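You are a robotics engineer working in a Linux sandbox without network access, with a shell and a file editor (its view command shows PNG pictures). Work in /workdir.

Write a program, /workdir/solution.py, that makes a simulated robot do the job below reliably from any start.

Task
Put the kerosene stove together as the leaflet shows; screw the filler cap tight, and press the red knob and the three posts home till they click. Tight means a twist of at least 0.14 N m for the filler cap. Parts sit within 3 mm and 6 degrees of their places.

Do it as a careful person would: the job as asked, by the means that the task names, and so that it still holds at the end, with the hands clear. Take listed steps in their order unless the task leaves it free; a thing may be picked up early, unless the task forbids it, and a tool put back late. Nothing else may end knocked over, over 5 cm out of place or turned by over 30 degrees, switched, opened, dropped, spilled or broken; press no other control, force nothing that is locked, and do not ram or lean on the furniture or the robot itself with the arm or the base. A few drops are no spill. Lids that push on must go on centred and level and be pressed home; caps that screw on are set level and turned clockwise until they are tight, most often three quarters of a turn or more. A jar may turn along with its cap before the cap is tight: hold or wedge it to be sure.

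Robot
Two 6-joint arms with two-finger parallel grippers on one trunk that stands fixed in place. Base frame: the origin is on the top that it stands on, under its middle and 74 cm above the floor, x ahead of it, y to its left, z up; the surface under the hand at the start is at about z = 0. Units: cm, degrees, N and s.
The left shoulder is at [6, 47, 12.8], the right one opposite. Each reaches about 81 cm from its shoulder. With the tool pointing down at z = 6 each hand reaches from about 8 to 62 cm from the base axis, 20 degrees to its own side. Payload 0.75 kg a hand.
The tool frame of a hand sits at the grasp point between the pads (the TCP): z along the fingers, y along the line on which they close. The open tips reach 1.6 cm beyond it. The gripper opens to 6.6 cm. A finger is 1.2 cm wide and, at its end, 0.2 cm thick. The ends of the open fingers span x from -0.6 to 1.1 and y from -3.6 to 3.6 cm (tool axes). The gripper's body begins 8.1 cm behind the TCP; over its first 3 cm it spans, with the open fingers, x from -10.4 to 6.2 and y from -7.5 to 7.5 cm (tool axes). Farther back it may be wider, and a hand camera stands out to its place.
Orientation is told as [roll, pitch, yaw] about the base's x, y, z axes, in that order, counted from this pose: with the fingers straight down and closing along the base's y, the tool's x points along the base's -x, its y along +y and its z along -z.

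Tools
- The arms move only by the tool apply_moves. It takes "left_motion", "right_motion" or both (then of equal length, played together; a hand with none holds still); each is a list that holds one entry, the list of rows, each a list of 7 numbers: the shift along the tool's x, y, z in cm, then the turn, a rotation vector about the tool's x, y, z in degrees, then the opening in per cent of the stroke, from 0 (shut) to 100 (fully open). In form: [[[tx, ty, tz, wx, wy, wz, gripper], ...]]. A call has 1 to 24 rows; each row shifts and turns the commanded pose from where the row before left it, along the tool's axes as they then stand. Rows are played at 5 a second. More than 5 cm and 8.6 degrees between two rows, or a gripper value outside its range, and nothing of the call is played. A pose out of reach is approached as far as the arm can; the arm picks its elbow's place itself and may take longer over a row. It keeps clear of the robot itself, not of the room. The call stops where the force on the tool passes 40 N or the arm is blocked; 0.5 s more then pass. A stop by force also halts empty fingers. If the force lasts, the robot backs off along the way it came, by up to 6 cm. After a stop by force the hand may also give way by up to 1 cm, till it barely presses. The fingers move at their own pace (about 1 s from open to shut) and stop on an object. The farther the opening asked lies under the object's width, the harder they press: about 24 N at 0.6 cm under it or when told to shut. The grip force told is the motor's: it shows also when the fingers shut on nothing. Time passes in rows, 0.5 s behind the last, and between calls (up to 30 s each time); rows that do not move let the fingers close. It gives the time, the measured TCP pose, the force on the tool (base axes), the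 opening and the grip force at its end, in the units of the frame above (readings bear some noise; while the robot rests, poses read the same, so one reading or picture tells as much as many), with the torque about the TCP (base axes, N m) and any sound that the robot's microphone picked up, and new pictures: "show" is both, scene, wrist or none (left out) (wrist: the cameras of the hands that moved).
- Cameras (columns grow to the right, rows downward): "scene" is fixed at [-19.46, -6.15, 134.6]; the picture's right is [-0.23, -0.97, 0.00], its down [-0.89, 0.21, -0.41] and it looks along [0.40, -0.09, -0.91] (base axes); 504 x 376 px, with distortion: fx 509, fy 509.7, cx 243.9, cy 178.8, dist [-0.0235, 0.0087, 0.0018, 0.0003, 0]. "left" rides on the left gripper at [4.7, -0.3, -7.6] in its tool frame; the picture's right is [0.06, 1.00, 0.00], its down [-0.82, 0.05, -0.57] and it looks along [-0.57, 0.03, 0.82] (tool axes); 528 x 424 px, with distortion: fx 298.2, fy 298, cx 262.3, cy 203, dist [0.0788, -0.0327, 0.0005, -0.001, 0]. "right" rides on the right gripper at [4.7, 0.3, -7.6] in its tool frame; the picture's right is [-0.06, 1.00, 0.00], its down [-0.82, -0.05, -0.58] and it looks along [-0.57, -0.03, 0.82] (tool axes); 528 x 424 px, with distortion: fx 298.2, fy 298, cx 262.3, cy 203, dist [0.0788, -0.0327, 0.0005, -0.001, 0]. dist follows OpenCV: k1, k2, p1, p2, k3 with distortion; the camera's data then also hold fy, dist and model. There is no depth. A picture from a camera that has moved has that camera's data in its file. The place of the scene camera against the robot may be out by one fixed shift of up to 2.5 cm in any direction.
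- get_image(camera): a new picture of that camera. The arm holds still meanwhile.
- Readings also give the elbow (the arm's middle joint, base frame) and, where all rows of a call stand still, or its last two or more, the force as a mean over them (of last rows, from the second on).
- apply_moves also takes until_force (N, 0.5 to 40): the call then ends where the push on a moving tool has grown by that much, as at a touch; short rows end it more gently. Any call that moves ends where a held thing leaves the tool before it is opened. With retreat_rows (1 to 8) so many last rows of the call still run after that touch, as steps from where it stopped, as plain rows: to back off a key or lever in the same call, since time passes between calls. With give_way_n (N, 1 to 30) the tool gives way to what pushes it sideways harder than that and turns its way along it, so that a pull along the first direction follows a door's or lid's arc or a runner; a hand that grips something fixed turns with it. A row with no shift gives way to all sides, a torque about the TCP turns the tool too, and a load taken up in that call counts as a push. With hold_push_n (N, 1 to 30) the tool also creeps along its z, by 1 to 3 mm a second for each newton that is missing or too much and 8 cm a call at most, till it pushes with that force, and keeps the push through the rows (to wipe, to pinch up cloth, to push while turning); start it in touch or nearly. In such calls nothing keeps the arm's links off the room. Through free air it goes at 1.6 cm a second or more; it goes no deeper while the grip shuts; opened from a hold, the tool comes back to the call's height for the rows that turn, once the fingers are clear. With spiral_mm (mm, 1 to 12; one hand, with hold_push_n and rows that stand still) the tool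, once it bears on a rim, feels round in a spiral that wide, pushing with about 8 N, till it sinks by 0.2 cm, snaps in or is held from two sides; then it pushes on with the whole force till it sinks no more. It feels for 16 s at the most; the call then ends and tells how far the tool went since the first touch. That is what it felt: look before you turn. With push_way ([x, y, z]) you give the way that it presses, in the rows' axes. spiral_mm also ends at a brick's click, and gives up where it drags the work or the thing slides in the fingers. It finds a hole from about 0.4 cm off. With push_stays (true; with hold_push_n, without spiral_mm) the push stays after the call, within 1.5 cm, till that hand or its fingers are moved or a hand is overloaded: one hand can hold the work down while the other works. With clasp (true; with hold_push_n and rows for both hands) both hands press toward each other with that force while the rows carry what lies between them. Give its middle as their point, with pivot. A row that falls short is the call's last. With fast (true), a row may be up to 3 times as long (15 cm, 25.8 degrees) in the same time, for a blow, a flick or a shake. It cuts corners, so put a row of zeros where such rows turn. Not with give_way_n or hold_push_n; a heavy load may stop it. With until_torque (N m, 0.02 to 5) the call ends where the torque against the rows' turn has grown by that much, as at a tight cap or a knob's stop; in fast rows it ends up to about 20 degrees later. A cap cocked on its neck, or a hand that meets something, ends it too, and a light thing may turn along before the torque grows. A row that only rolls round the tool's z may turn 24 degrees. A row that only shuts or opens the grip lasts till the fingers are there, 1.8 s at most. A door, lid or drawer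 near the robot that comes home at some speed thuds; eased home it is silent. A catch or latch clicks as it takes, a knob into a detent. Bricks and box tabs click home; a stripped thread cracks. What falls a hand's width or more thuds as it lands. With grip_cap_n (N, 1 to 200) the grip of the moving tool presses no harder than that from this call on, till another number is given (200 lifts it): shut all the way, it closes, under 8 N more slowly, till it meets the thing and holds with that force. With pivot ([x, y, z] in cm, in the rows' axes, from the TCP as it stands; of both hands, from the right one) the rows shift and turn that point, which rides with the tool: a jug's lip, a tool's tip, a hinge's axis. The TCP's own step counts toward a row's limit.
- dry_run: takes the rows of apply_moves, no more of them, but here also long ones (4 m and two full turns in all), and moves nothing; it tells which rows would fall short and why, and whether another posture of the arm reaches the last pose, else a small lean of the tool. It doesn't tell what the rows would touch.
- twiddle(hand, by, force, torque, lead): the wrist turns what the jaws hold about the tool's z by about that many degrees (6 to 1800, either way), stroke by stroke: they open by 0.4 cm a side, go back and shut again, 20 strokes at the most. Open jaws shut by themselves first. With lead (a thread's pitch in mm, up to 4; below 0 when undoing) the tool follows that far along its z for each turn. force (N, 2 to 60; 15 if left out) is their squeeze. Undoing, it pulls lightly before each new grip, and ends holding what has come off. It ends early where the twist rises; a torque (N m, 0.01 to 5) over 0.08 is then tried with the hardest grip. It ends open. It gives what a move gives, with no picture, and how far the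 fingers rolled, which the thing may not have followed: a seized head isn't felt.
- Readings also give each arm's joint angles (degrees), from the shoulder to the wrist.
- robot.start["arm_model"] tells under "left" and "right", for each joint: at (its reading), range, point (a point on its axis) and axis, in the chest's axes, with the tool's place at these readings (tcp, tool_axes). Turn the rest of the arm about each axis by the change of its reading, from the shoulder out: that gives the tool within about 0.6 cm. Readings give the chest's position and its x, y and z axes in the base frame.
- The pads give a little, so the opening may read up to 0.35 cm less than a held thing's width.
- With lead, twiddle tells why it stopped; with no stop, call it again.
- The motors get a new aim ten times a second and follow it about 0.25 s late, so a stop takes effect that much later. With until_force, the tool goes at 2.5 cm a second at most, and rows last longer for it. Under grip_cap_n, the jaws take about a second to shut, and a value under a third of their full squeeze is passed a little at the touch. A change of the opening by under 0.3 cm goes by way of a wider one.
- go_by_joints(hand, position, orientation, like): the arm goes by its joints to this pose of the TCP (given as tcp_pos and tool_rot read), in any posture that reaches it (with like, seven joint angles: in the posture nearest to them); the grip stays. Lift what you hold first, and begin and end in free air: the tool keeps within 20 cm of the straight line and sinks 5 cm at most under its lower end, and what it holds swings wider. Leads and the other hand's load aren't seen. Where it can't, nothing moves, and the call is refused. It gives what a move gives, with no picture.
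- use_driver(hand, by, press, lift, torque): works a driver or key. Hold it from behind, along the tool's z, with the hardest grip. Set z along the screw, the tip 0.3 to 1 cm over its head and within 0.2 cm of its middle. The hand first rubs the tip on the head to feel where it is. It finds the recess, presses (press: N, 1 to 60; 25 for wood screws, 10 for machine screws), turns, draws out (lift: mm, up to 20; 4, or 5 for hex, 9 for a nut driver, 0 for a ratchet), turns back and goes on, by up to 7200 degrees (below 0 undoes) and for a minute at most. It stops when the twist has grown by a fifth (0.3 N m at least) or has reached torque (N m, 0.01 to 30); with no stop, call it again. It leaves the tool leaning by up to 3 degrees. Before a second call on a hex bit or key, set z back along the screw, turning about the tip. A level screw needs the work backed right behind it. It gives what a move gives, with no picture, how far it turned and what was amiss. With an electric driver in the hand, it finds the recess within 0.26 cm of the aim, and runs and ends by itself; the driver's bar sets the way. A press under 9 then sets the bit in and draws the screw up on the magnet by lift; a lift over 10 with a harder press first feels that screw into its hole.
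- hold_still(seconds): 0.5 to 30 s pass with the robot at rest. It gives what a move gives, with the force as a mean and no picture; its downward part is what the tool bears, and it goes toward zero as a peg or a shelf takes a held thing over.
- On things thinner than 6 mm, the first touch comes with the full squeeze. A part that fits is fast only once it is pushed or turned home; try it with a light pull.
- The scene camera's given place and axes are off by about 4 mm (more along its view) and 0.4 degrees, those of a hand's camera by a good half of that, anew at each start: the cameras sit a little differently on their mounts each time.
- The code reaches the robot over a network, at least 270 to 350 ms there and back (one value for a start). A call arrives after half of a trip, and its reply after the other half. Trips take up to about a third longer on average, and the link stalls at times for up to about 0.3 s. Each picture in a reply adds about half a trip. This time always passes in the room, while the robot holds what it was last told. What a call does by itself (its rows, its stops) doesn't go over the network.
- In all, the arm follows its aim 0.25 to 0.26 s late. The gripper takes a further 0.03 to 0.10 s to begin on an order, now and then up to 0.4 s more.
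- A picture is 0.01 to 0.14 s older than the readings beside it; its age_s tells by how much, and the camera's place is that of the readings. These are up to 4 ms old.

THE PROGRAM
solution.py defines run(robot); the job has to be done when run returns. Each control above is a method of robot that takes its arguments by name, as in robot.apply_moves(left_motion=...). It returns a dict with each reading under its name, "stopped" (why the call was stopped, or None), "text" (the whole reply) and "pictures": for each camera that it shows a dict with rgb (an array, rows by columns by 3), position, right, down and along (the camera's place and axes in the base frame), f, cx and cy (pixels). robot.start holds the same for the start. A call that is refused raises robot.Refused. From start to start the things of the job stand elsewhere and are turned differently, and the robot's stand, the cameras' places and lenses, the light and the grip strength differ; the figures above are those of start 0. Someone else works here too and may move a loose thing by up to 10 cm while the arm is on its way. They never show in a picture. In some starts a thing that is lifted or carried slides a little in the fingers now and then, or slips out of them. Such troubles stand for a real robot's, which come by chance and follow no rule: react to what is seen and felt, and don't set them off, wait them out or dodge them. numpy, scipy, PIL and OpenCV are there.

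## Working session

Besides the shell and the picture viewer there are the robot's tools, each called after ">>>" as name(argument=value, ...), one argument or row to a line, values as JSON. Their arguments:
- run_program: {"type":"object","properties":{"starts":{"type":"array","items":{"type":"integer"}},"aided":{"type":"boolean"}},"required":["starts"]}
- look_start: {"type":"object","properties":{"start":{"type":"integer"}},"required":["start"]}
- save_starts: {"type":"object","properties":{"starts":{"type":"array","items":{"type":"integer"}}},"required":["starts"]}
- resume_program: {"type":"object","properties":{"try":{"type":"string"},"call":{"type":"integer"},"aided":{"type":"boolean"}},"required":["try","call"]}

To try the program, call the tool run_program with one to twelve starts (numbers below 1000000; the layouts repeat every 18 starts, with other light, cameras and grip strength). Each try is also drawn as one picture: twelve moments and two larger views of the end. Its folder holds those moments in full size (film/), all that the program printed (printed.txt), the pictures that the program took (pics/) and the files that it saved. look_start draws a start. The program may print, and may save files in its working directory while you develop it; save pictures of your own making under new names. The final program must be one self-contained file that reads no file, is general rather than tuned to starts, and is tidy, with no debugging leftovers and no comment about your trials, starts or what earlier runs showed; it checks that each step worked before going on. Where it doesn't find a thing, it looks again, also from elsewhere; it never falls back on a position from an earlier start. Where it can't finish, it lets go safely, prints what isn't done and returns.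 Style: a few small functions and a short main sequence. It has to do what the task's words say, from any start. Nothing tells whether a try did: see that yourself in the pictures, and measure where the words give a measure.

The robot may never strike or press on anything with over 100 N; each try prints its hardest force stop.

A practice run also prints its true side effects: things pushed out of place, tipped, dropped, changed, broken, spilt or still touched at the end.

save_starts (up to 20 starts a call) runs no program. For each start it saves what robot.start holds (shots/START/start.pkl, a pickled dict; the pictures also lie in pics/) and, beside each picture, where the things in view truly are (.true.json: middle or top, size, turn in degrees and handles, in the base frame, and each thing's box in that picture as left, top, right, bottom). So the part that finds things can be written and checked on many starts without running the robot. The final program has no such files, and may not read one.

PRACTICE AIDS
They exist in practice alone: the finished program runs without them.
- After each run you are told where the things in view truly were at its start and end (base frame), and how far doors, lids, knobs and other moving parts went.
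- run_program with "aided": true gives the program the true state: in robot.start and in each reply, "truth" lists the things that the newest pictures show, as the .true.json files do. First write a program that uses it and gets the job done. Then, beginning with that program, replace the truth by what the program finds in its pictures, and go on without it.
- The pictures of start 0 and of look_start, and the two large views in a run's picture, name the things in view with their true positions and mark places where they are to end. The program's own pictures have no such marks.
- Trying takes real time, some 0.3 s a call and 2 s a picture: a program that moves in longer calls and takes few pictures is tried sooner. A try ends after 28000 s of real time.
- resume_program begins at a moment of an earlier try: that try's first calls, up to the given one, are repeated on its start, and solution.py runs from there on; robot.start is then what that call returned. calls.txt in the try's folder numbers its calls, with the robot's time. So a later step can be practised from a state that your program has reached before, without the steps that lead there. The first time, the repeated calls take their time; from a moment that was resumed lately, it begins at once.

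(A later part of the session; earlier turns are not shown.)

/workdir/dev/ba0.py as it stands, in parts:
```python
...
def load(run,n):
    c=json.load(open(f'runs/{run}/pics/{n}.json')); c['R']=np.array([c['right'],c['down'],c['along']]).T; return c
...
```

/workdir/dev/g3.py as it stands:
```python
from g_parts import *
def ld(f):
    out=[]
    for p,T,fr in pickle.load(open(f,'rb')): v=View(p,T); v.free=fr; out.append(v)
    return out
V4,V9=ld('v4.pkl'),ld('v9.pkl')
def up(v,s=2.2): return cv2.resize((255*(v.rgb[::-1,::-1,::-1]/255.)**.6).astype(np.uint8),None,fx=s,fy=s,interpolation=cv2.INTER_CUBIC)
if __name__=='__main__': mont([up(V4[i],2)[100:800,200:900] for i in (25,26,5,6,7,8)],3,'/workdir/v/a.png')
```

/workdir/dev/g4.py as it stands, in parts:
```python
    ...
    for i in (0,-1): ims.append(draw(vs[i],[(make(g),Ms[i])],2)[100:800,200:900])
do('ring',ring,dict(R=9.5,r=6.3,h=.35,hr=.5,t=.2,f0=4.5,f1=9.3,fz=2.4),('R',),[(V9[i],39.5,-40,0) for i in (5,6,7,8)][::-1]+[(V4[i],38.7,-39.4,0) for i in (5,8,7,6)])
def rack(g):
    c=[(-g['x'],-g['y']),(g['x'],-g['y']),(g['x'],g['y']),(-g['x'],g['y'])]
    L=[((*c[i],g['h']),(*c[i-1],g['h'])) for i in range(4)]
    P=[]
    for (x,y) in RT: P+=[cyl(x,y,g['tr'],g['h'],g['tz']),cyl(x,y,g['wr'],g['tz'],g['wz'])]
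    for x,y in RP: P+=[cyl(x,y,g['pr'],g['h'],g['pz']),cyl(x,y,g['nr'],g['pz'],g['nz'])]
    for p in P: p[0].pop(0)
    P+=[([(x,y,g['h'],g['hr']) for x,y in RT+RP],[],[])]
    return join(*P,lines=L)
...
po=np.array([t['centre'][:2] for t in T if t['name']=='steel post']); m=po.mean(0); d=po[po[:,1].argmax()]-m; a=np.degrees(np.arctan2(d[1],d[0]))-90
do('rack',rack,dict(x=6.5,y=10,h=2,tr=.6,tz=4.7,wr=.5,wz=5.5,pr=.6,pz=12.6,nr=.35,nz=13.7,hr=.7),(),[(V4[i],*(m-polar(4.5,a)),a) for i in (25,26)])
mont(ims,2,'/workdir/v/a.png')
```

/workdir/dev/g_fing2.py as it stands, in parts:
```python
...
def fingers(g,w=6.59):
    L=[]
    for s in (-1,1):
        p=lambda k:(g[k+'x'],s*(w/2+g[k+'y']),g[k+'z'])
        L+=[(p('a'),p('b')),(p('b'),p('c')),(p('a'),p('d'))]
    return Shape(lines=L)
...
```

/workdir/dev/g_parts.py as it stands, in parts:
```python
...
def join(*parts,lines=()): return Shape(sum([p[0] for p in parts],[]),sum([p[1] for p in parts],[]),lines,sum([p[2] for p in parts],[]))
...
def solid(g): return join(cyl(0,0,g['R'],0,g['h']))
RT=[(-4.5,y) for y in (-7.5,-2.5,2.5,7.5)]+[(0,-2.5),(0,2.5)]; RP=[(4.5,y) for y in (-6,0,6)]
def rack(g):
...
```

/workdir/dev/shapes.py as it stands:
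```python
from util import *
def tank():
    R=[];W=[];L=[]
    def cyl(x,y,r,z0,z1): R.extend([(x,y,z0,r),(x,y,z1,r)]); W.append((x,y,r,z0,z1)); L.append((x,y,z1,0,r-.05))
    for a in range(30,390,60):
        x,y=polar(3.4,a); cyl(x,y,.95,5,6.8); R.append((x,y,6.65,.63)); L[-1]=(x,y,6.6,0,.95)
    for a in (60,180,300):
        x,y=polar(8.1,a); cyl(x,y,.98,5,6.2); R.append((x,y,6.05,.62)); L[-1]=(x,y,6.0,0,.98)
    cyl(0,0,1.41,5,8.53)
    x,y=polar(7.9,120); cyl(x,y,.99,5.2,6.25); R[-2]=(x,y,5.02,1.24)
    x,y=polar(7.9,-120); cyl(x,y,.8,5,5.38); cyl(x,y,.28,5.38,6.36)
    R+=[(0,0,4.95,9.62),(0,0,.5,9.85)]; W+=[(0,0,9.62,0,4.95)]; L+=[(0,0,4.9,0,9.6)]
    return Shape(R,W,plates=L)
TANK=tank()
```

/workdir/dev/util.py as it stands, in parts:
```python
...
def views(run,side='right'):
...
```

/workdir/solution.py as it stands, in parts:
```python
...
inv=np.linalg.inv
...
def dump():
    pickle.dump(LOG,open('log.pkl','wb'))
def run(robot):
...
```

View /workdir/v/a.png

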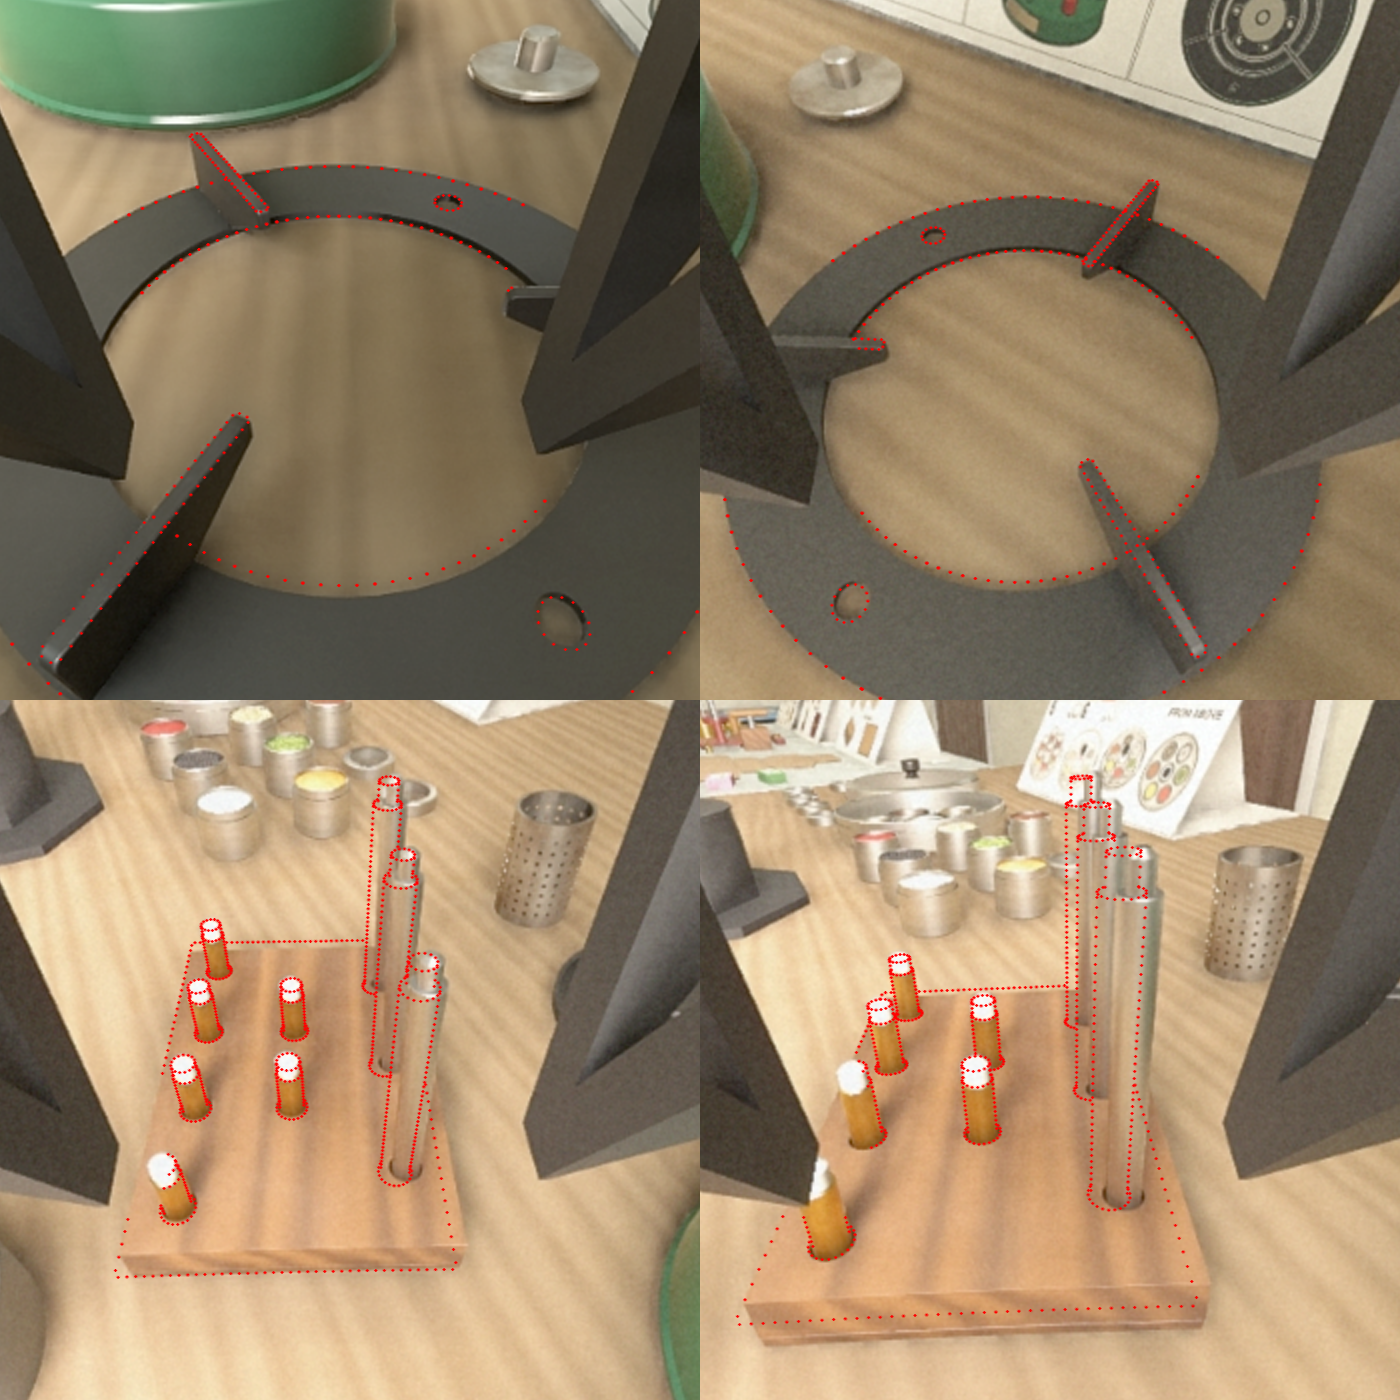

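```bash
cd /workdir/dev; sed -i 's/RP=\[(4.5,y)/RP=[(5.0,y)/' g_parts.py; sed -i "s/polar(4.5,a)/polar(5.0,a)/; s/x=6.5,y=10,h=2,/x=6.5,x1=7,y=9.5,h=2.1,/; s/(g\['x'\],-g\['y'\]),(g\['x'\],g\['y'\])/(g['x1'],-g['y']),(g['x1'],g['y'])/; s/h=.35,hr=.5,t=.2,f0=4.5,f1=9.3,fz=2.4),('R',)/h=.35,hr=.5,t=.2,f0=4.2,f1=9.3,fz=2.4),('R','h')/" g4.py; python3 g4.py | grep -E "^(ring|rack)"
```

```text
ring {'R': 9.5, 'r': 6.303, 'h': 0.35, 'hr': 0.462, 't': 0.189, 'f0': 4.194, 'f1': 9.298, 'fz': 2.407} [0.53 0.56 0.57 0.58 0.56 0.5  0.58 0.59]
rack {'x': 6.482, 'x1': 7.006, 'y': 9.538, 'h': 2.166, 'tr': 0.563, 'tz': 4.691, 'wr': 0.515, 'wz': 5.385, 'pr': 0.597, 'pz': 12.65, 'nr': 0.378, 'nz': 13.696, 'hr': 0.711} [0.59 0.58]
```

View /workdir/v/a.png

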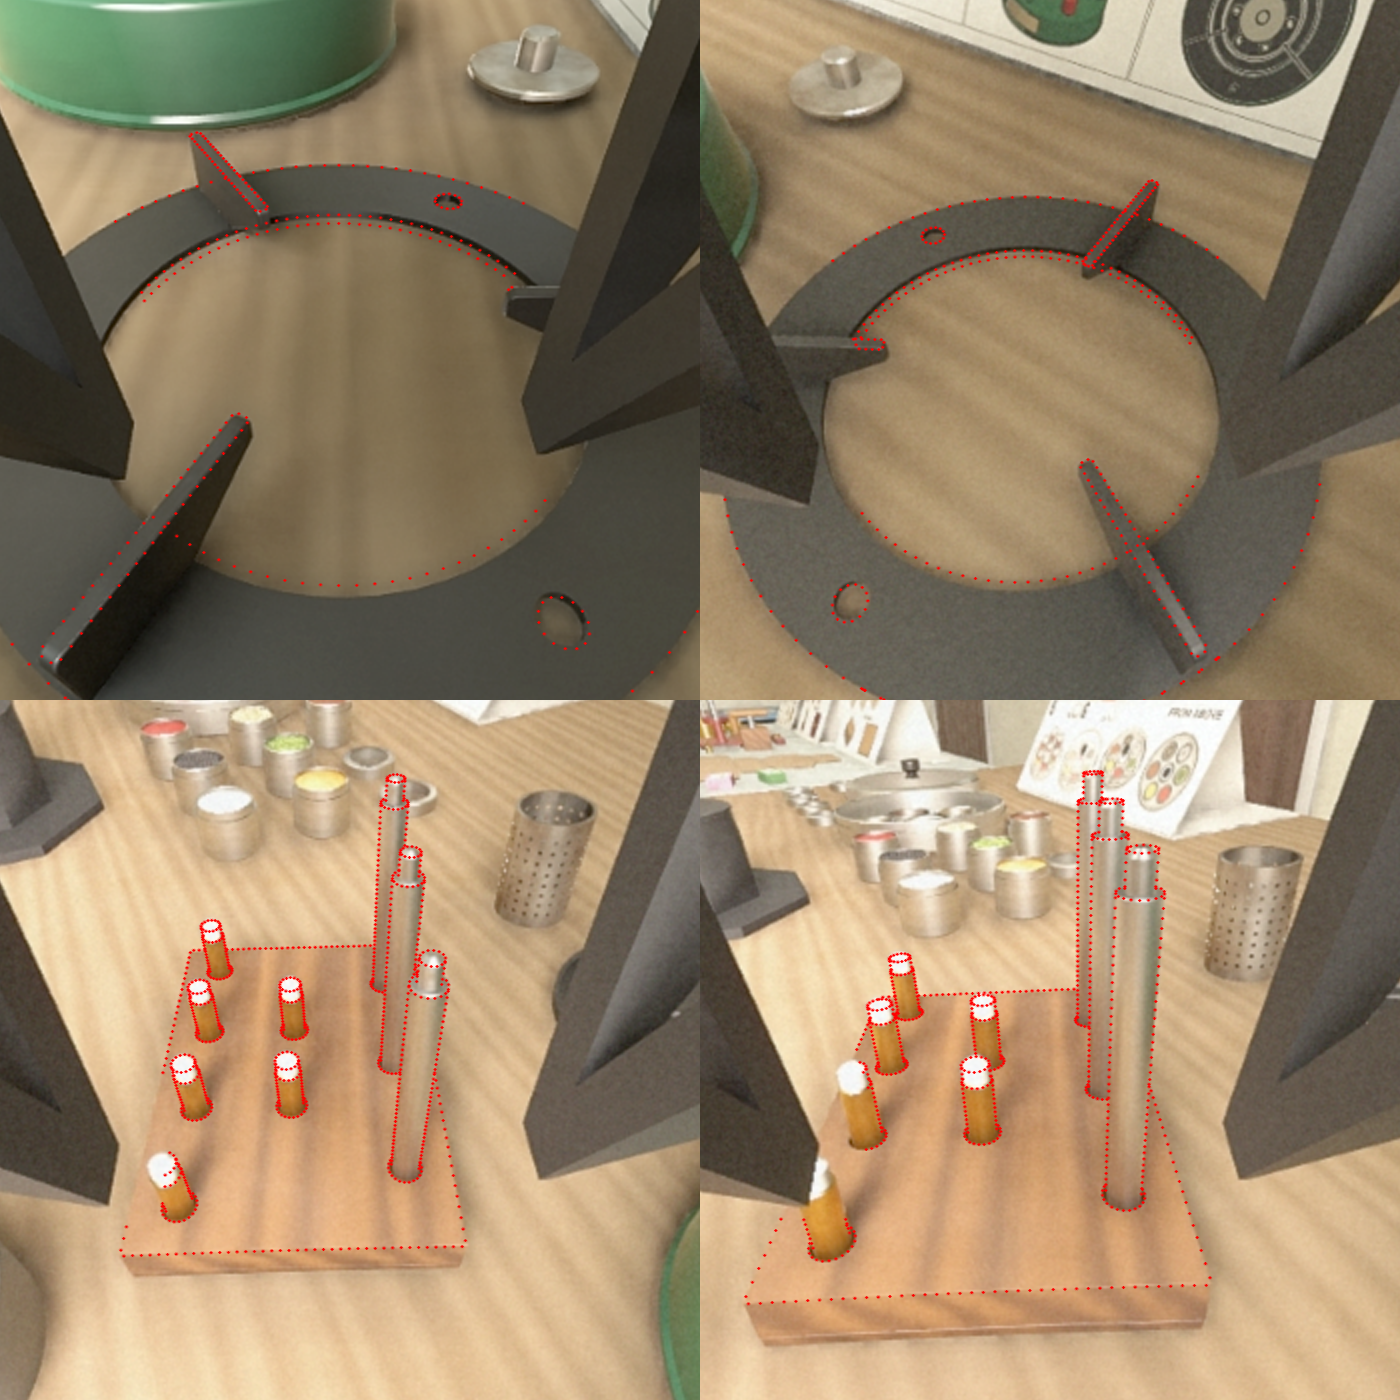

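```bash
cd /workdir/dev; sed -i "s/dict(R=9.5,r=6.3,h=.35,/dict(R=9.5,r=6.5,h=.3,/; s/('R','h'),\[(V9/('R',),[(V9/" g4.py; python3 g4.py | grep -E "^(ring)"; python3 - <<'E'
from util import *; from kin import *
st=pickle.load(open('/workdir/shots/4/start.pkl','rb'))
for side in ('right','left'):
    m=st['arm_model'][side]
    print(side,st[side+'_joint angles'],st[side+'_tcp_pos'],st[side+'_tool_rot']); 
    for k in m: print(k,m[k])
print(st['text'][:1500])
print({k:v for k,v in st['pictures']['right'].items() if k!='rgb'})
L=pickle.load(open('/workdir/runs/005_start7/log.pkl','rb')); print(L[-1]['r']['text'])
E
```

```text
ring {'R': 9.5, 'r': 6.53, 'h': 0.296, 'hr': 0.455, 't': 0.19, 'f0': 4.213, 'f1': 9.306, 'fz': 2.307} [0.71 0.7  0.68 0.67 0.65 0.68 0.7  0.68]
right [9.5, -7.4, 0.0, 82.9, -0.1, 105.7, 9.3] [36.29, -41.98, 30.89] [-0.3, 1.1, 0.1]
at [9.48, -7.42, 0.0, 82.89, -0.11, 105.66, 9.32]
range [[-175.0, 175.0], [-104.0, 70.0], [0.0, 0.0], [2.0, 178.0], [-175.0, 175.0], [-105.0, 126.0], [-175.0, 175.0]]
point [[6.0, -47.0, -4.8], [6.0, -47.0, 0.0], [6.0, -47.0, 0.0], [8.0, -46.67, 30.52], [27.1, -43.48, 35.54], [36.65, -41.88, 38.05], [36.45, -41.94, 27.57]]
axis [[0.0, 0.0, 1.0], [-0.1646, 0.9864, 0.0], [0.0, 0.0, 0.0], [-0.1646, 0.9864, 0.0], [0.9548, 0.1594, 0.2509], [-0.1642, 0.9864, -0.0019], [-0.0192, -0.0051, -0.9998]]
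slides [False, False, False, False, False, False, False]
tcp [36.27, -41.99, 18.08]
tool_axes [[-0.9998, -0.0014, 0.0184], [-0.0015, 1.0, -0.0051], [-0.0184, -0.0051, -0.9998]]
left [-0.2, -1.9, 0.0, 78.2, 0.1, 104.9, -0.3] [39.66, 47.11, 30.14] [-0.1, 1.1, 0.0]
at [-0.19, -1.95, 0.0, 78.18, 0.08, 104.93, -0.26]
range [[-175.0, 175.0], [-104.0, 70.0], [0.0, 0.0], [2.0, 178.0], [-175.0, 175.0], [-105.0, 126.0], [-175.0, 175.0]]
point [[6.0, 47.0, -4.8], [6.0, 47.0, 0.0], [6.0, 47.0, 0.0], [10.93, 47.02, 30.19], [30.36, 47.08, 34.95], [40.07, 47.11, 37.33], [39.86, 47.1, 26.85]]
axis [[0.0, 0.0, -1.0], [-0.0034, 1.0, 0.0], [0.0, 0.0, 0.0], [-0.0034, 1.0, 0.0], [-0.9713, -0.0033, -0.2379], [-0.0031, 1.0, -0.0013], [0.0204, 0.0014, 0.9998]]
slides [False, False, False, False, False, False, False]
tcp [39.67, 47.09, 17.35]
tool_axes [[-0.9998, 0.0007, 0.0196], [0.0007, 1.0, -0.0014], [-0.0196, -0.0014, -0.9998]]
clock: 0.0
left_tcp_pos: [39.66, 47.11, 30.14]
left_tool_rot: [-0.1, 1.1, 0.0]
left_force: [0.3, 0.0, 0.2]
left_moment: [0.0, 0.0, 0.01]
left_width: 6.59
left_grip_force: 0.1
left_joint angles: [-0.2, -1.9, 0.0, 78.2, 0.1, 104.9, -0.3]
left_elbow: [10.91, 47.01, 43.01]
right_tcp_pos: [36.29, -41.98, 30.89]
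right_tool_rot: [-0.3, 1.1, 0.1]
right_force: [0.8, -0.5, 0.3]
right_moment: [-0.02, 0.02, 0.01]
right_width: 6.59
right_grip_force: 0.1
right_joint angles: [9.5, -7.4, 0.0, 82.9, -0.1, 105.7, 9.3]
right_elbow: [8.0, -46.69, 43.29]
chest position: [0.01, -0.02, 12.8]
chest axes: [[1.0, 0.0004, 0.0], [-0.0004, 1.0, 0.0], [0.0, 0.0, 1.0]]
{'position': array([ 31.69, -41.65,  38.54]), 'right': array([ 0.06,  1.  , -0.01]), 'down': array([ 0.83, -0.04,  0.56]), 'along': array([ 0.56, -0.04, -0.83]), 'f': 298.2, 'cx': 262.3, 'cy': 203.0, 'fy': 298.0, 'dist': array([ 0.08, -0.03,  0.  , -0.  ,  0.  ]), 'model': 'radial', 'age_s': 0.02}
clock: 194.5
left_tcp_pos: [39.5, 47.17, 20.25]
left_tool_rot: [0.1, 1.0, -0.1]
left_force: [-0.4, 0.1, 0.1]
left_moment: [-0.01, 0.0, 0.04]
left_width: 6.59
left_grip_force: 0.1
left_joint angles: [-0.2, -3.7, 0.0, 99.3, -0.1, 85.5, -0.4]
left_elbow: [10.01, 46.99, 43.09]
right_tcp_pos: [40.76, -24.79, 21.29]
right_tool_rot: [13.8, 0.6, 106.7]
right_force: [-4.6, -2.5, -0.7]
right_moment: [0.06, -0.02, -0.05]
right_width: 6.59
right_grip_force: 0.0
right_joint angles: [31.2, 20.3, 0.0, 66.3, 2.9, 107.0, -74.9]
right_elbow: [19.68, -38.7, 38.9]
right joints allow a turn about the tool's z of: [250.0, -100.0]
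chest position: [0.01, 0.01, 12.81]
chest axes: [[1.0, 0.0, 0.0], [0.0, 1.0, 0.0], [0.0, 0.0, 1.0]]
```

```bash
mkdir -p /workdir/src; cd /workdir/src
cat > a_geometry.py <<'E'
"""Puts the kerosene stove together as its leaflet shows.

Parts are found and measured by fitting their edges in the pictures. The arm first calibrates itself on the tank.
Lengths are in cm and angles in degrees; a pose is a 4 x 4 matrix in the base frame.
"""
from dataclasses import dataclass, field
from itertools import accumulate, product

import cv2
import numpy as np
from numpy.linalg import inv, norm
from scipy.optimize import least_squares
from scipy.spatial.transform import Rotation


class Trouble(Exception):
    """A step did not work."""


# ---------------------------------------------------------------- poses

DOWN = np.diag([-1.0, 1.0, -1.0, 1.0])


def pose(x=0.0, y=0.0, z=0.0, rx=0.0, ry=0.0, rz=0.0):
    """A shift and a rotation vector as a matrix."""
    T = np.eye(4)
    T[:3, :3], T[:3, 3] = cv2.Rodrigues(np.radians([rx, ry, rz], dtype=float))[0], (x, y, z)
    return T


def between(A, B):
    """The shift and the rotation vector that lead from A to B, in A's axes."""
    D = inv(A) @ B
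    return np.r_[D[:3, 3], Rotation.from_matrix(D[:3, :3]).as_rotvec(degrees=True)]


def apply(T, points):
    return np.asarray(points) @ T[:3, :3].T + T[:3, 3]


def raised(T, height):
    return pose(z=height) @ T


def heading(T):
    return np.degrees(np.arctan2(T[1, 0], T[0, 0]))


def tilt(T):
    return np.degrees(np.arccos(np.clip(T[2, 2], -1, 1)))


def upright(T, z=0.0):
    return pose(T[0, 3], T[1, 3], z, rz=heading(T))


def polar(radius, angle):
    return radius * np.cos(np.radians(angle)), radius * np.sin(np.radians(angle))


def grid(radius, pitch):
    line = np.arange(-round(radius / pitch), round(radius / pitch) + 1) * pitch
    return np.array([(x, y, 0) for x in line for y in line])


E
cat > b_shapes.py <<'E'
# ---------------------------------------------------------------- shapes

@dataclass
class Shape:
    """The edges of a thing, and the surfaces that can hide them, in its own upright frame."""
    rings: list = field(default_factory=list)   # x, y, z, radius
    walls: list = field(default_factory=list)   # x, y, bottom, radius, height
    discs: list = field(default_factory=list)   # x, y, z, inner radius, outer radius
    lines: list = field(default_factory=list)   # two end points

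    def __add__(self, other):
        return Shape(*(a + b for a, b in zip(vars(self).values(), vars(other).values())))

    def at(self, T):
        def moved(items):
            return [(*apply(T, item[:3]), *item[3:]) for item in items]
        return Shape(moved(self.rings), moved(self.walls), moved(self.discs), [apply(T, ends) for ends in self.lines])

    def edges(self, eye, pitch):
        """Points on the edges and outlines, with the direction of each."""
        points, ways, lines = [], [], list(self.lines)
        for x, y, z, r in self.rings:
            a = np.linspace(0, 2 * np.pi, int(np.clip(2 * np.pi * r / pitch, 14, 110)), endpoint=False)
            points.append(np.c_[x + r * np.cos(a), y + r * np.sin(a), z + 0 * a])
            ways.append(np.c_[-np.sin(a), np.cos(a), 0 * a])
        for x, y, z, r, height in self.walls:
            toward = np.arctan2(eye[1] - y, eye[0] - x)
            aside = np.arccos(r / max(np.hypot(eye[0] - x, eye[1] - y), r))
            for a in (toward - aside, toward + aside):
                lines.append([(x + r * np.cos(a), y + r * np.sin(a), top) for top in (z, z + height)])
        for a, b in np.array(lines, float):
            n = int(np.clip(norm(b - a) / pitch, 2, 40))
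            points.append(a + np.outer((np.arange(n) + 0.5) / n, b - a))
            ways.append(np.tile((b - a) / norm(b - a), (n, 1)))
        return np.vstack(points), np.vstack(ways)

    def hides(self, points, eye):
        ray = eye - points
        length, flat = norm(ray, axis=1), (ray[:, :2] ** 2).sum(1) + 1e-9
        hidden = np.zeros(len(points), bool)
        for x, y, z, r, height in self.walls:
            offset = points[:, :2] - (x, y)
            along = (offset * ray[:, :2]).sum(1)
            square = along ** 2 - flat * ((offset ** 2).sum(1) - (r - 0.02) ** 2)
            for side in (-1, 1):
                t = (side * np.sqrt(np.maximum(square, 0)) - along) / flat
                level = points[:, 2] + t * ray[:, 2] - z
                hidden |= (square > 0) & (t * length > 0.08) & (t < 1) & (level > -0.01) & (level < height)
        for x, y, z, inner, outer in self.discs:
            t = (z - points[:, 2]) / (ray[:, 2] + 1e-9)
            r = norm(points[:, :2] + t[:, None] * ray[:, :2] - (x, y), axis=1)
            hidden |= (t * length > 0.05) & (t < 1) & (r > inner) & (r < outer)
        return hidden

    def surface(self):
        """Points over the outside, to keep clear of."""
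        points = [np.linspace(a, b, 8) for a, b in self.lines]
        for x, y, z, r, height in self.walls:
            angles = np.linspace(0, 360, int(4 + 4 * r), endpoint=False)
            for level in np.arange(z + height, z - 0.01, -2.0):
                points.append(np.c_[np.transpose(polar(r, angles)) + (x, y), level + 0 * angles])
        return np.vstack(points)


def rod(r, bottom, top):
    return Shape([(0, 0, bottom, r), (0, 0, top, r)], [(0, 0, bottom, r, top - bottom)], [(0, 0, top, 0, r - 0.03)])


def pipe(r, bore, bottom, top):
    shape = rod(r, bottom, top) + Shape([(0, 0, top, bore)] if r - bore > 0.15 else [])
    shape.discs = [(0, 0, top, bore + 0.03, r - 0.03)]
    return shape


def socket(r, top):
    return pipe(r, 0.63, 5, top - 0.01) + Shape(discs=[(0, 0, top - 0.2, 0, r)])


def copies(shape, places):
    return sum((shape.at(place) for place in places), Shape())


def around(radius, angles, z=0.0):
    return [pose(*polar(radius, angle), z, rz=angle) for angle in angles]


WICK_ANGLES, POST_ANGLES, NECK_ANGLE, SPINDLE_ANGLE = range(30, 360, 60), (60, 180, 300), 120, 240
TANK = (Shape([(0, 0, 4.95, 9.62), (0, 0, 0.5, 9.85)], [(0, 0, 0, 9.62, 4.95)], [(0, 0, 4.9, 0, 9.6)])
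        + rod(1.41, 5, 8.53)
        + copies(socket(0.95, 6.8), around(3.4, WICK_ANGLES))
        + copies(socket(0.98, 6.2), around(8.1, POST_ANGLES))
        + copies(rod(1.24, 5, 5.15) + rod(0.99, 5.15, 6.25), around(7.9, [NECK_ANGLE]))
        + copies(rod(0.8, 5, 5.38) + rod(0.28, 5.38, 6.36), around(7.9, [SPINDLE_ANGLE])))
TUBE = rod(0.58, 0, 4.2) + rod(0.5, 4.2, 5.0)
POST = rod(0.6, 0, 12.15) + rod(0.37, 12.15, 13.2)
PLATE = (pipe(6.45, 6.15, 0, 0.7) + rod(1.89, 0.25, 2.0)
         + Shape([(0, 0, 0.6, 4.7), (0, 0, 0.6, 5.0)], discs=[(0, 0, 0.25, 0, 6.45)])
         + copies(Shape([(0, 0, 0.25, 0.73)]), around(3.4, WICK_ANGLES)))
FIN = Shape(lines=[[(4.2, y, 2.35), (9.3, y, 2.35)] for y in (-0.19, 0.19)])
RING = (pipe(9.5, 6.52, 0, 0.3) + Shape([(0, 0, 0, 6.52)]) + copies(FIN, around(0, (0, 120, 240)))
        + copies(Shape([(0, 0, 0.3, 0.46)]), around(8.1, POST_ANGLES)))
TUBE_HOLES = [pose(x, y, 0.5) for x, y in ((-4.5, -7.5), (-4.5, -2.5), (0, -2.5), (-4.5, 2.5), (0, 2.5), (-4.5, 7.5))]
POST_HOLES = [pose(5, y, 0.5) for y in (-6, 0, 6)]
CORNERS = [(-6.5, -9.5, 2.15), (7, -9.5, 2.15), (7, 9.5, 2.15), (-6.5, 9.5, 2.15)]
RACK = (Shape(lines=[[CORNERS[i - 1], CORNERS[i]] for i in range(4)])
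        + copies(Shape([(0, 0, 1.65, 0.71)], discs=[(0, 0, 1.64, 0, 3)]), TUBE_HOLES + POST_HOLES))


def finger_edges(width):
    corners = [(1.4, 2.61, -2.25), (0.89, 0, 1.58), (-0.16, 0, 1.58), (-1.95, 0.5, -3.25)]
    return Shape(lines=[[(x, side * (y + width / 2), z) for x, y, z in corners[i:i + 2]]
                        for side in (-1, 1) for i in range(3)])


def finger_gap(points, width):
    """About how far points in the tool frame are from the fingers."""
    x, y, back = points[..., 0], abs(points[..., 1]) - width / 2, 1.58 - points[..., 2]
    near = np.interp(back, (0, 3.8, 5.6, 6.5), (0.9, 1.4, 2.2, 2.95))
    return np.max([-back, back - 10, x - near, np.maximum(-0.16 - 0.37 * back, -3) - x,
                   0.1 * back - y, 0.83 * (y - np.minimum(0.1 + 0.68 * back, 4.2))], axis=0)


def body_gap(points, width):
    """About how far points in the tool frame are from the gripper's body and camera."""
    boxes = (((1.35, 0, -12), (4.85, max(5.5, 4.2 + width / 2), 3.9)), ((-7, 0, -11), (3.4, 3.5, 2.9)),
             ((4.7, 0, -9), (1.7, 2.2, 1.8)))
    return np.min([(abs(points - middle) - half).max(-1) for middle, half in boxes], axis=0)


E
cat > c_pictures.py <<'E'
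# ---------------------------------------------------------------- pictures

LYING = (0.5, 0.5, 0.06, 0.15, 0.15, 3.0)   # how far the pose of a thing on the table may differ from a guess


class View:
    """A picture, with the camera's pose and with the pixels that the fingers leave free."""

    def __init__(self, picture):
        self.rgb = picture["rgb"]
        self.focal, self.centre = np.array([picture["f"], picture["fy"]]), np.array([picture["cx"], picture["cy"]])
        self.distortion = np.array(picture["dist"], float)
        self.pose = pose(*picture["position"])
        self.pose[:3, :3] = Rotation.from_matrix(np.transpose([picture[k] for k in ("right", "down", "along")])).as_matrix()
        soft = cv2.GaussianBlur(np.log(self.rgb.astype(np.float32) + 25), (0, 0), 0.9)
        self.slopes = [cv2.Sobel(soft, -1, dx, 1 - dx, scale=1 / 8) for dx in (1, 0)]
        self.free = np.ones(self.rgb.shape[:2], bool)
        self.maps = {}

    def rays(self, pixels):
        lens = np.array([[self.focal[0], 0, self.centre[0]], [0, self.focal[1], self.centre[1]], [0, 0, 1]])
        flat = cv2.undistortPoints(np.reshape(pixels, (-1, 1, 2)).astype(float), lens, self.distortion)[:, 0]
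        return np.c_[flat, np.ones(len(flat))] @ self.pose[:3, :3].T

    def mask_fingers(self, tool, width):
        height, breadth = self.free.shape
        rays = self.rays(np.mgrid[1.5:breadth:4, 1.5:height:4].T) @ tool[:3, :3]
        eye = apply(inv(tool), self.pose[:3, 3])
        hidden = np.zeros(len(rays), bool)
        for z in np.arange(1.57, -6.8, -0.3):
            hidden |= finger_gap(eye + rays * (z - eye[2]) / rays[:, 2:], width) < 0.05
        hidden = cv2.dilate(hidden.reshape(height // 4, -1).astype(np.uint8), np.ones((3, 3), np.uint8))
        self.free = cv2.resize(hidden, (breadth, height), interpolation=cv2.INTER_NEAREST) == 0

    def pixels(self, points):
        local = apply(inv(self.pose), points)
        x, y = (np.clip(local[..., i] / np.maximum(local[..., 2], 0.5), -1.3, 1.3) for i in (0, 1))
        k1, k2, p1, p2, k3 = self.distortion
        r2 = x * x + y * y
        k = 1 + r2 * (k1 + r2 * (k2 + r2 * k3))
        bent = [x * k + 2 * p1 * x * y + p2 * (r2 + 2 * x * x), y * k + p1 * (r2 + 2 * y * y) + 2 * p2 * x * y]
        return np.stack(bent, -1) * self.focal + self.centre

    def lookup(self, pixels):
        """Row and column of each pixel, and whether the picture shows it."""
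        height, breadth = self.free.shape
        u, v = (np.clip(np.rint(pixels[..., i]).astype(int), 2, n - 3) for i, n in enumerate((breadth, height)))
        return v, u, (u > 2) & (v > 2) & (u < breadth - 3) & (v < height - 3) & self.free[v, u]

    def outline(self, shape, T, others=(), pitch=0.25):
        """The edge points of a shape that nothing hides, and the normal of each in the picture."""
        points, ways = shape.edges(apply(inv(T), self.pose[:3, 3]), pitch)
        points, ways = apply(T, points), ways @ T[:3, :3].T
        for cover, place in ((shape, T), *others):
            shown = ~cover.hides(apply(inv(place), points), apply(inv(place), self.pose[:3, 3]))
            points, ways = points[shown], ways[shown]
        along = self.pixels(points + 0.01 * ways) - self.pixels(points)
        return points, along[:, ::-1] * (1, -1) / (norm(along, axis=1, keepdims=True) + 1e-9)

    def nearest_edges(self, pixels, normals, reach):
        """How far along each normal the nearest clear edge lies, and how clear it is."""
        steps = np.arange(-np.ceil(2.5 * reach) - 1, np.ceil(2.5 * reach) + 1.1, 0.5)
        spots = (pixels[:, None] + steps[:, None] * normals[:, None]).astype(np.float32)
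        slopes = [cv2.remap(slope, spots, None, cv2.INTER_LINEAR) for slope in self.slopes]
        strength = edge_strength(*slopes, normals[:, :1, None], normals[:, 1:, None])
        before, here, after = strength[:, :-2], strength[:, 1:-1], strength[:, 2:]
        clear = (here > before) * (here >= after) * here / (here + 0.04)
        best = np.arange(len(pixels)), np.argmax(clear * np.exp(-0.5 * (steps[1:-1] / reach) ** 2), axis=1)
        fine = 0.25 * (before - after)[best] / np.minimum((before - 2 * here + after)[best], -1e-9)
        return steps[best[1] + 1] + np.clip(fine, -0.25, 0.25), clear[best]

    def edge_maps(self, spread):
        """Edge strength for twelve directions, widened by so many pixels."""
        if spread not in self.maps:
            maps = [edge_strength(*self.slopes, *np.float32(polar(1, a))) for a in range(0, 180, 15)]
            wide = [cv2.dilate(m / (m + 0.04), np.ones((2 * spread + 1,) * 2, np.uint8)) for m in maps]
            self.maps[spread] = np.array([cv2.GaussianBlur(m, (0, 0), 0.6 * spread) for m in wide])
        return self.maps[spread]

    def votes(self, shape, T, shifts, spread, others=()):
        """For each shift of a shape: the sum of the edge strength under its outline, and the number of points."""
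        points, normals = self.outline(shape, T, others, pitch=0.5)
        direction = np.rint(np.arctan2(normals[:, 1], normals[:, 0]) * 12 / np.pi).astype(int) % 12
        v, u, shown = self.lookup(self.pixels(points + shifts[:, None]))
        return np.array([(self.edge_maps(spread)[direction, v, u] * shown).sum(1) + 0.05 * len(points),
                         shown.sum(1) + 0.2 * len(points) + 1e-9])


def edge_strength(dx, dy, nx, ny):
    return np.sqrt(np.maximum(((dx * nx + dy * ny) ** 2 - 2 * (dx * ny - dy * nx) ** 2).sum(-1), 0))


@dataclass
class Fit:
    pose: np.ndarray
    score: float            # the share of the visible outline that lies on clear edges
    points: int
    weight: np.ndarray      # the inverse covariance of the pose


def fit(views, shape, guess, spread, others=(), start=None, pivot=np.eye(4), reaches=(4, 3, 2, 1.5, 1, 1)):
    """Slides a shape onto the edges in the views. Spread says how far it may shift and turn in the pivot's frame."""
    T, prior = guess if start is None else start, np.diag(1 / np.square(spread))
    for reach in reaches:
        slopes, offsets, clear = np.zeros((0, 6)), np.zeros(0), np.zeros(0)
        frame = T @ pivot
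        for view in views:
            points, normals = view.outline(shape, T, others)
            shown = view.lookup(view.pixels(points))[2]
            if shown.any():
                points, normals, pixels = points[shown], normals[shown], view.pixels(points[shown])
                nudged = [view.pixels(apply(frame @ pose(*e) @ inv(frame), points)) for e in 0.01 * np.eye(6)]
                slopes = np.r_[slopes, 100 * ((nudged - pixels) * normals).sum(-1).T]
                offsets, clear = np.c_[np.array([offsets, clear]), view.nearest_edges(pixels, normals, reach)]
        step = np.zeros(6)
        for _ in range(3):
            trust = clear / (1 + ((offsets - slopes @ step) / (0.6 * reach)) ** 2) ** 2 / 4
            weight = slopes.T @ (slopes * trust[:, None])
            step = np.linalg.solve(weight + prior, slopes.T @ (trust * offsets) - prior @ between(guess @ pivot, frame))
        T = frame @ pose(*step) @ inv(pivot)
    return Fit(T, (clear * np.exp(-0.5 * offsets ** 2)).sum() / (len(clear) + 3), len(clear), weight)


def search(views, shape, guess, radius, turns=(0,), others=(), spread=LYING):
    """The best fit of a shape among level shifts and turns of a guess."""
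    pitch = max(0.012 * min(norm(view.pose[:3, 3] - guess[:3, 3]) for view in views), radius / 25)
    shifts, starts = grid(radius, pitch), []
    for angle in turns:
        T = guess @ pose(rz=angle)
        strength, count = sum(view.votes(shape, T, shifts, 2, others) for view in views)
        starts.append(((strength / count).max(), pose(*shifts[np.argmax(strength / count)]) @ T))
    starts.sort(key=lambda start: -start[0])
    return max((fit(views, shape, T, spread, others) for _, T in starts[:3]), key=lambda found: found.score)


E
cat > d_arm.py <<'E'
# ---------------------------------------------------------------- arms

JOINTS = [0, 1, 3, 4, 5, 6]
FRICTION = np.array([0.25, 0.57, 0.46, 0.13, 0.10, 0.22])   # how far each joint trails its command
STROKE = 6.59


class Arm:
    """One arm: its joints, where its tool and camera truly are, and moves that allow for sag and friction."""

    def __init__(self, robot, side):
        self.robot, self.side = robot, side
        model, chest = robot.start["arm_model"][side], np.array(robot.start["chest position"])
        self.zero, self.limits, points, axes = (np.array(model[k], float)[JOINTS] for k in ("at", "range", "point", "axis"))
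        self.points, self.axes = points + chest, axes / norm(axes, axis=1, keepdims=True)
        self.twists = np.array([np.r_[np.c_[np.cross(np.eye(3), a), np.cross(p, a)], np.zeros((1, 4))]
                                for p, a in zip(self.points, self.axes)])
        self.home = pose(*(model["tcp"] + chest))
        self.home[:3, :3] = Rotation.from_matrix(np.transpose(model["tool_axes"])).as_matrix()
        self.errors = np.zeros(12)      # of the joints' zeros, then of the hand's mount
        self.sag = np.array([0, 0.8, 0.6, 0, 0, 0])
        self.opening = STROKE
        self.read(robot.start)
        view = View(robot.start["pictures"][side])
        self.camera_mount, self.tool_mount = inv(self.reading) @ view.pose, np.eye(4)
        self.find_fingers([view])
        self.command = None

    def links(self, q):
        angles = np.radians(q - self.zero)[:, None, None]
        turns = np.eye(4) + np.sin(angles) * self.twists + (1 - np.cos(angles)) * self.twists @ self.twists
        return list(accumulate(turns, np.matmul))

    def forward(self, q):
        return self.links(q)[-1] @ self.home

    def inverse(self, T, q):
        for _ in range(25):
            links = self.links(q)
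            now = links[-1] @ self.home
            miss = np.r_[T[:3, 3] - now[:3, 3], now[:3, :3] @ between(now, T)[3:]]
            if abs(miss).max() < 1e-3:
                return q
            axes = np.array([link[:3, :3] @ axis for link, axis in zip(links, self.axes)])
            arms = now[:3, 3] - [apply(link, point) for link, point in zip(links, self.points)]
            slopes = np.c_[np.radians(np.cross(axes, arms)), axes].T
            step = np.linalg.solve(slopes.T @ slopes + 1e-5 * np.eye(6), slopes.T @ miss)
            q = q + step * min(1, 40 / abs(step).max())
        raise Trouble("a pose is out of reach")

    def hand(self, q, errors=None):
        errors = self.errors if errors is None else errors
        return self.forward(q + errors[:6]) @ pose(*errors[6:])

    def tool(self, q=None):
        return self.hand(self.q if q is None else q) @ self.tool_mount

    def solve(self, tool, near=None):
        """The joint readings at which the fingers truly are at this pose."""
        T = tool @ inv(pose(*self.errors[6:]) @ self.tool_mount)
        if near is None:
            x, y, _ = apply(T, (0, 0, -20)) - self.points[1]
            q = self.inverse(T, np.array([self.axes[0, 2] * np.degrees(np.arctan2(y, x)), 10, 80, 0, 80, 0]))
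            q[5] = (q[5] + 180) % 360 - 180
        else:
            q = self.inverse(T, near + self.errors[:6])
        q = q - self.errors[:6]
        if (q < self.limits[:, 0] + 2).any() or (q > self.limits[:, 1] - 2).any():
            raise Trouble("a pose is beyond a joint's range")
        return q

    def read(self, reply):
        self.reply, self.width = reply, reply[self.side + "_width"]
        self.reading = pose(*reply[self.side + "_tcp_pos"]) @ DOWN
        self.reading[:3, :3] = Rotation.from_euler("xyz", reply[self.side + "_tool_rot"], degrees=True).as_matrix() @ DOWN[:3, :3]
        self.q = self.inverse(self.reading, np.array(reply[self.side + "_joint angles"], float)[JOINTS])

    def find_fingers(self, views):
        """Measures where the fingers are against the camera."""
        guess = views[0].pose @ inv(self.camera_mount)
        fits = [fit(views, finger_edges(self.width), guess, [0.3] * 6, start=guess @ pose(*shift), reaches=(6, 4, 3, 2, 1, 1))
                for shift in grid(0.3, 0.3)]
        self.tool_mount = inv(guess) @ max(fits, key=lambda found: found.score).pose

    def look(self):
        self.read(self.robot.get_image(camera=self.side))
        view = View(self.reply["pictures"][self.side])
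        view.q, view.pose = self.q, self.hand(self.q) @ self.camera_mount
        view.mask_fingers(self.tool(), self.width)
        return view

    def settle(self):
        """Sets the command anew, where the robot has changed it by itself."""
        self.command = self.forward(self.q - self.sag)
        angles = Rotation.from_matrix((self.command @ DOWN)[:3, :3]).as_euler("xyz", degrees=True)
        self.read(self.robot.go_by_joints(hand=self.side, position=self.command[:3, 3].tolist(), orientation=angles.tolist()))

    def play(self, path, opening=None, rest=1, **options):
        """Leads the joints through a list of angles, a row for each. Returns why it was stopped, if it was."""
        if self.command is None:
            self.settle()
        self.opening = self.opening if opening is None else min(opening, STROKE)
        start, rows = self.q, []
        for before, q in zip([start, *path], path):
            aim = self.forward(q - self.sag + FRICTION * np.clip((q - before) * len(path) / 0.12, -1, 1))
            for left in range(int(max(norm(between(self.command, aim).reshape(2, 3), axis=1) / (4.9, 8.5))), -1, -1):
                rows.append(between(self.command, aim) / (left + 1))
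                self.command = self.command @ pose(*rows[-1])
        rows = [[*row, 100 * self.opening / STROKE] for row in np.round(rows + [np.zeros(6)] * rest, 5).tolist()]
        for first in range(0, len(rows), 24):
            self.read(self.robot.apply_moves(**{self.side + "_motion": [rows[first:first + 24]]}, **options))
            if self.reply["stopped"] or "short by" in self.reply["text"]:
                self.command = self.reading
                return self.reply["stopped"] or "out of reach"
        note("play", len(rows), "miss", (self.q - path[-1]) if len(path) else "", "w", self.width, "F", self.reply[self.side + "_force"])
        return None

    def line(self, goal, pace=2.0, **options):
        """Moves the tool straight to a pose, at so many cm a row."""
        start = self.tool()
        way, path = between(start, goal), [self.q]
        rows = int(max(norm(way[:3]) / pace, norm(way[3:]) / 6)) + 1
        for row in range(1, rows + 1):
            path.append(self.solve(start @ pose(*way * row / rows), path[-1]))
        return self.play(path[1:], **options)

    def learn_sag(self, goal):
        self.sag = self.sag + 0.7 * np.clip(self.q - goal, -1.5, 1.5)


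E
cat > z_notes.py <<'E'
# ---- development only
import os, pickle, time, traceback
np.set_printoptions(precision=2, suppress=True, linewidth=220)
_LOG = []; _STATE = dict(n=0, clock=0.0, file=None, calls=0)
def note(*words):
    if _STATE['file'] is None: _STATE['file'] = open('log.txt', 'w')
    print(f"[{_STATE['calls']} {_STATE['clock']:.0f}]", *[round(float(w), 2) if isinstance(w, (float, np.floating)) else w for w in words], file=_STATE['file'], flush=True)
def overlay(view, items, scale=2, others=()):
    im = (255 * (view.rgb[..., ::-1] / 255.) ** .7)
    im = cv2.resize((im * np.where(view.free, 1, .75)[..., None]).astype(np.uint8), None, fx=scale, fy=scale, interpolation=cv2.INTER_CUBIC)
    for k, (shape, T) in enumerate(items):
        uv = view.pixels(view.outline(shape, T, [*others, *[i for j, i in enumerate(items) if j != k]])[0]); uv = uv[view.lookup(uv)[2]]
        for u, v in uv: cv2.circle(im, (int(((u + .5) * scale - .5) * 16), int(((v + .5) * scale - .5) * 16)), 13, [(0, 0, 255), (255, 0, 255), (255, 255, 0), (0, 255, 255)][k % 4], -1, cv2.LINE_AA, 4)
    return np.ascontiguousarray(im[::-1, ::-1]) if view.rgb.shape[1] == 528 else im
def note_view(name, view, *items):
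    os.makedirs('ov', exist_ok=True); _STATE['n'] += 1
    im = overlay(view, items); cv2.putText(im, f"{_STATE['n']} {name}", (5, 25), 0, .9, (0, 255, 255), 2)
    cv2.imwrite(f"ov/{_STATE['n']:03d}.jpg", im, [cv2.IMWRITE_JPEG_QUALITY, 88]); note('view', _STATE['n'], name)
    _LOG.append(dict(view=name, n=_STATE['n'], call=_STATE['calls'], pose=view.pose, free=np.packbits(view.free), items=[T for _, T in items]))
def note_data(name, **data): _LOG.append(dict(data=name, call=_STATE['calls'], **data))
class Spy:
    def __init__(s, robot): s.robot, s.start, s.Refused = robot, robot.start, robot.Refused; _LOG.append(dict(start=robot.start))
    def __getattr__(s, name):
        def call(**kw):
            r = getattr(s.robot, name)(**kw); _STATE['calls'] += 1; _STATE['clock'] = r.get('clock', _STATE['clock'])
            _LOG.append(dict(call=_STATE['calls'], name=name, kw=kw, r={k: ({c: {a: b for a, b in p.items() if a != 'rgb'} for c, p in v.items()} if k == 'pictures' else v) for k, v in r.items()}))
            extra = [l for l in r['text'].split('\n') if l and not l.startswith(('clock', 'left_', 'right_', 'chest', 'right joints', 'left joints'))]
            if extra and name != 'get_image': note('  >>', name, ' | '.join(extra)[:600])
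            return r
        return call
def note_run(main, robot):
    t, c = time.time(), time.process_time()
    try: main(Spy(robot))
    except Exception: note(traceback.format_exc()); print(traceback.format_exc()[-600:])
    finally:
        note('real', time.time() - t, 'cpu', time.process_time() - c); pickle.dump(_LOG, open('log.pkl', 'wb'))
E
cat > ../build.py <<'E'
import sys,glob,re
# build.py [extra files] -> solution.py with notes;  build.py final -> clean solution.py; always writes dev/lib.py
core=''.join(open(f).read() for f in sorted(glob.glob('/workdir/src/[a-y]_*.py')))
notes=open('/workdir/src/z_notes.py').read()
open('/workdir/dev/lib.py','w').write(core+notes)
if sys.argv[1:]==['final']:
    text=''.join(l for l in core.splitlines(True) if not re.match(r'\s*note(_\w+)?\(',l)).rstrip()+'\n'
    open('/workdir/solution.py','w').write(text)
elif sys.argv[1:]!=['lib']:
    text=core+notes+''.join(open(f).read() for f in sys.argv[1:])+'\n_main = run\ndef run(robot): note_run(_main, robot)\n'
    open('/workdir/solution.py','w').write(text)
E
cd /workdir; python3 build.py lib; cd dev; cat > t2.py <<'E'
from lib import *
import time
class R: pass
def mont(ims,n,f):
    while len(ims)%n: ims.append(ims[0]*0)
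    cv2.imwrite(f,np.vstack([np.hstack(ims[i:i+n]) for i in range(0,len(ims),n)]))
r=R(); r.start=pickle.load(open('/workdir/shots/4/start.pkl','rb'))
t=time.time(); a=Arm(r,'right'); print(time.time()-t,between(np.eye(4),a.tool_mount),a.q)
l=Arm(r,'left')
t=time.time()
for yaw in (-170,-90,0,90,170):
    for p in ((33,-18,10),(20,-40,3),(45,-5,8)):
        try: print(a.solve(pose(*p,rz=yaw)@pose(ry=-15)@DOWN),end=' ')
        except Trouble as e: print(e,end=' ')
    print()
print(time.time()-t, l.solve(pose(40,10,8,rz=-40)@pose(ry=-15)@DOWN))
L=pickle.load(open('/workdir/runs/004_start4/log.pkl','rb')); ims=[]
for e in L:
    rr=e['r']
    if e['side']=='right' and 'right' in rr.get('pictures',{}) and (rr['clock']>104 or 55<rr['clock']<60):
        a.read(rr); v=View(rr['pictures']['right']); t=time.time(); v.mask_fingers(a.tool(),a.width); print('mask',time.time()-t)
        t=time.time(); f=search([v],TANK,pose(33,-18),3,(-4,0,4),spread=(2,2,1.5,4,4,4)); print(time.time()-t,f.score,f.points)
        ims.append(overlay(v,[(TANK,f.pose)],1))
mont(ims,3,'/workdir/v/a.png')
E
python3 t2.py
```

```text
0.09618806838989258 [ 0.49  0.15 -0.22 -0.01 -0.06 -0.03] [  9.53  -7.36  82.8   -0.11 105.73   9.35]
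[  43.58   18.64   91.06    8.24   82.87 -148.37] [  23.31  -13.36  148.17    3.93   59.76 -169.12] a pose is out of reach 
[ 51.41  17.83  92.3   -9.32  81.73 143.7 ] [ 40.05 -17.56 151.92 -13.71  56.11 138.74] a pose is out of reach 
[ 52.22   6.57 108.49 -14.11  56.5   59.15] [ 36.23 -33.79 162.65 -13.73  39.84  45.9 ] [ 50.62  41.8   55.83 -11.99  73.14  53.16] 
[ 41.98   6.52 108.55  13.39  55.57 -54.73] [  9.69 -26.21 158.34  20.22  47.12 -94.07] [ 43.71  41.71  55.99  11.25  72.2  -48.8 ] 
[  41.96   16.77   93.9    11.91   78.87 -131.34] [  18.95  -14.4   149.14    8.38   58.63 -156.28] a pose is out of reach 
0.028370141983032227 [48.54 22.84 88.65 -2.8  53.73  9.86]
mask 0.012896537780761719
0.3914334774017334 0.4904798347338887 777
mask 0.01111602783203125
0.3559587001800537 0.6635706109399474 712
mask 0.012174129486083984
0.24877572059631348 0.4055371580760612 18
mask 0.013692855834960938
0.2503550052642822 0.18943493778815798 109
mask 0.01063990592956543
0.258404016494751 0.2045484397351092 98
mask 0.011565923690795898
0.26755285263061523 0.20881831580330795 98
mask 0.011360406875610352
0.25910377502441406 0.19510166308412796 86
```

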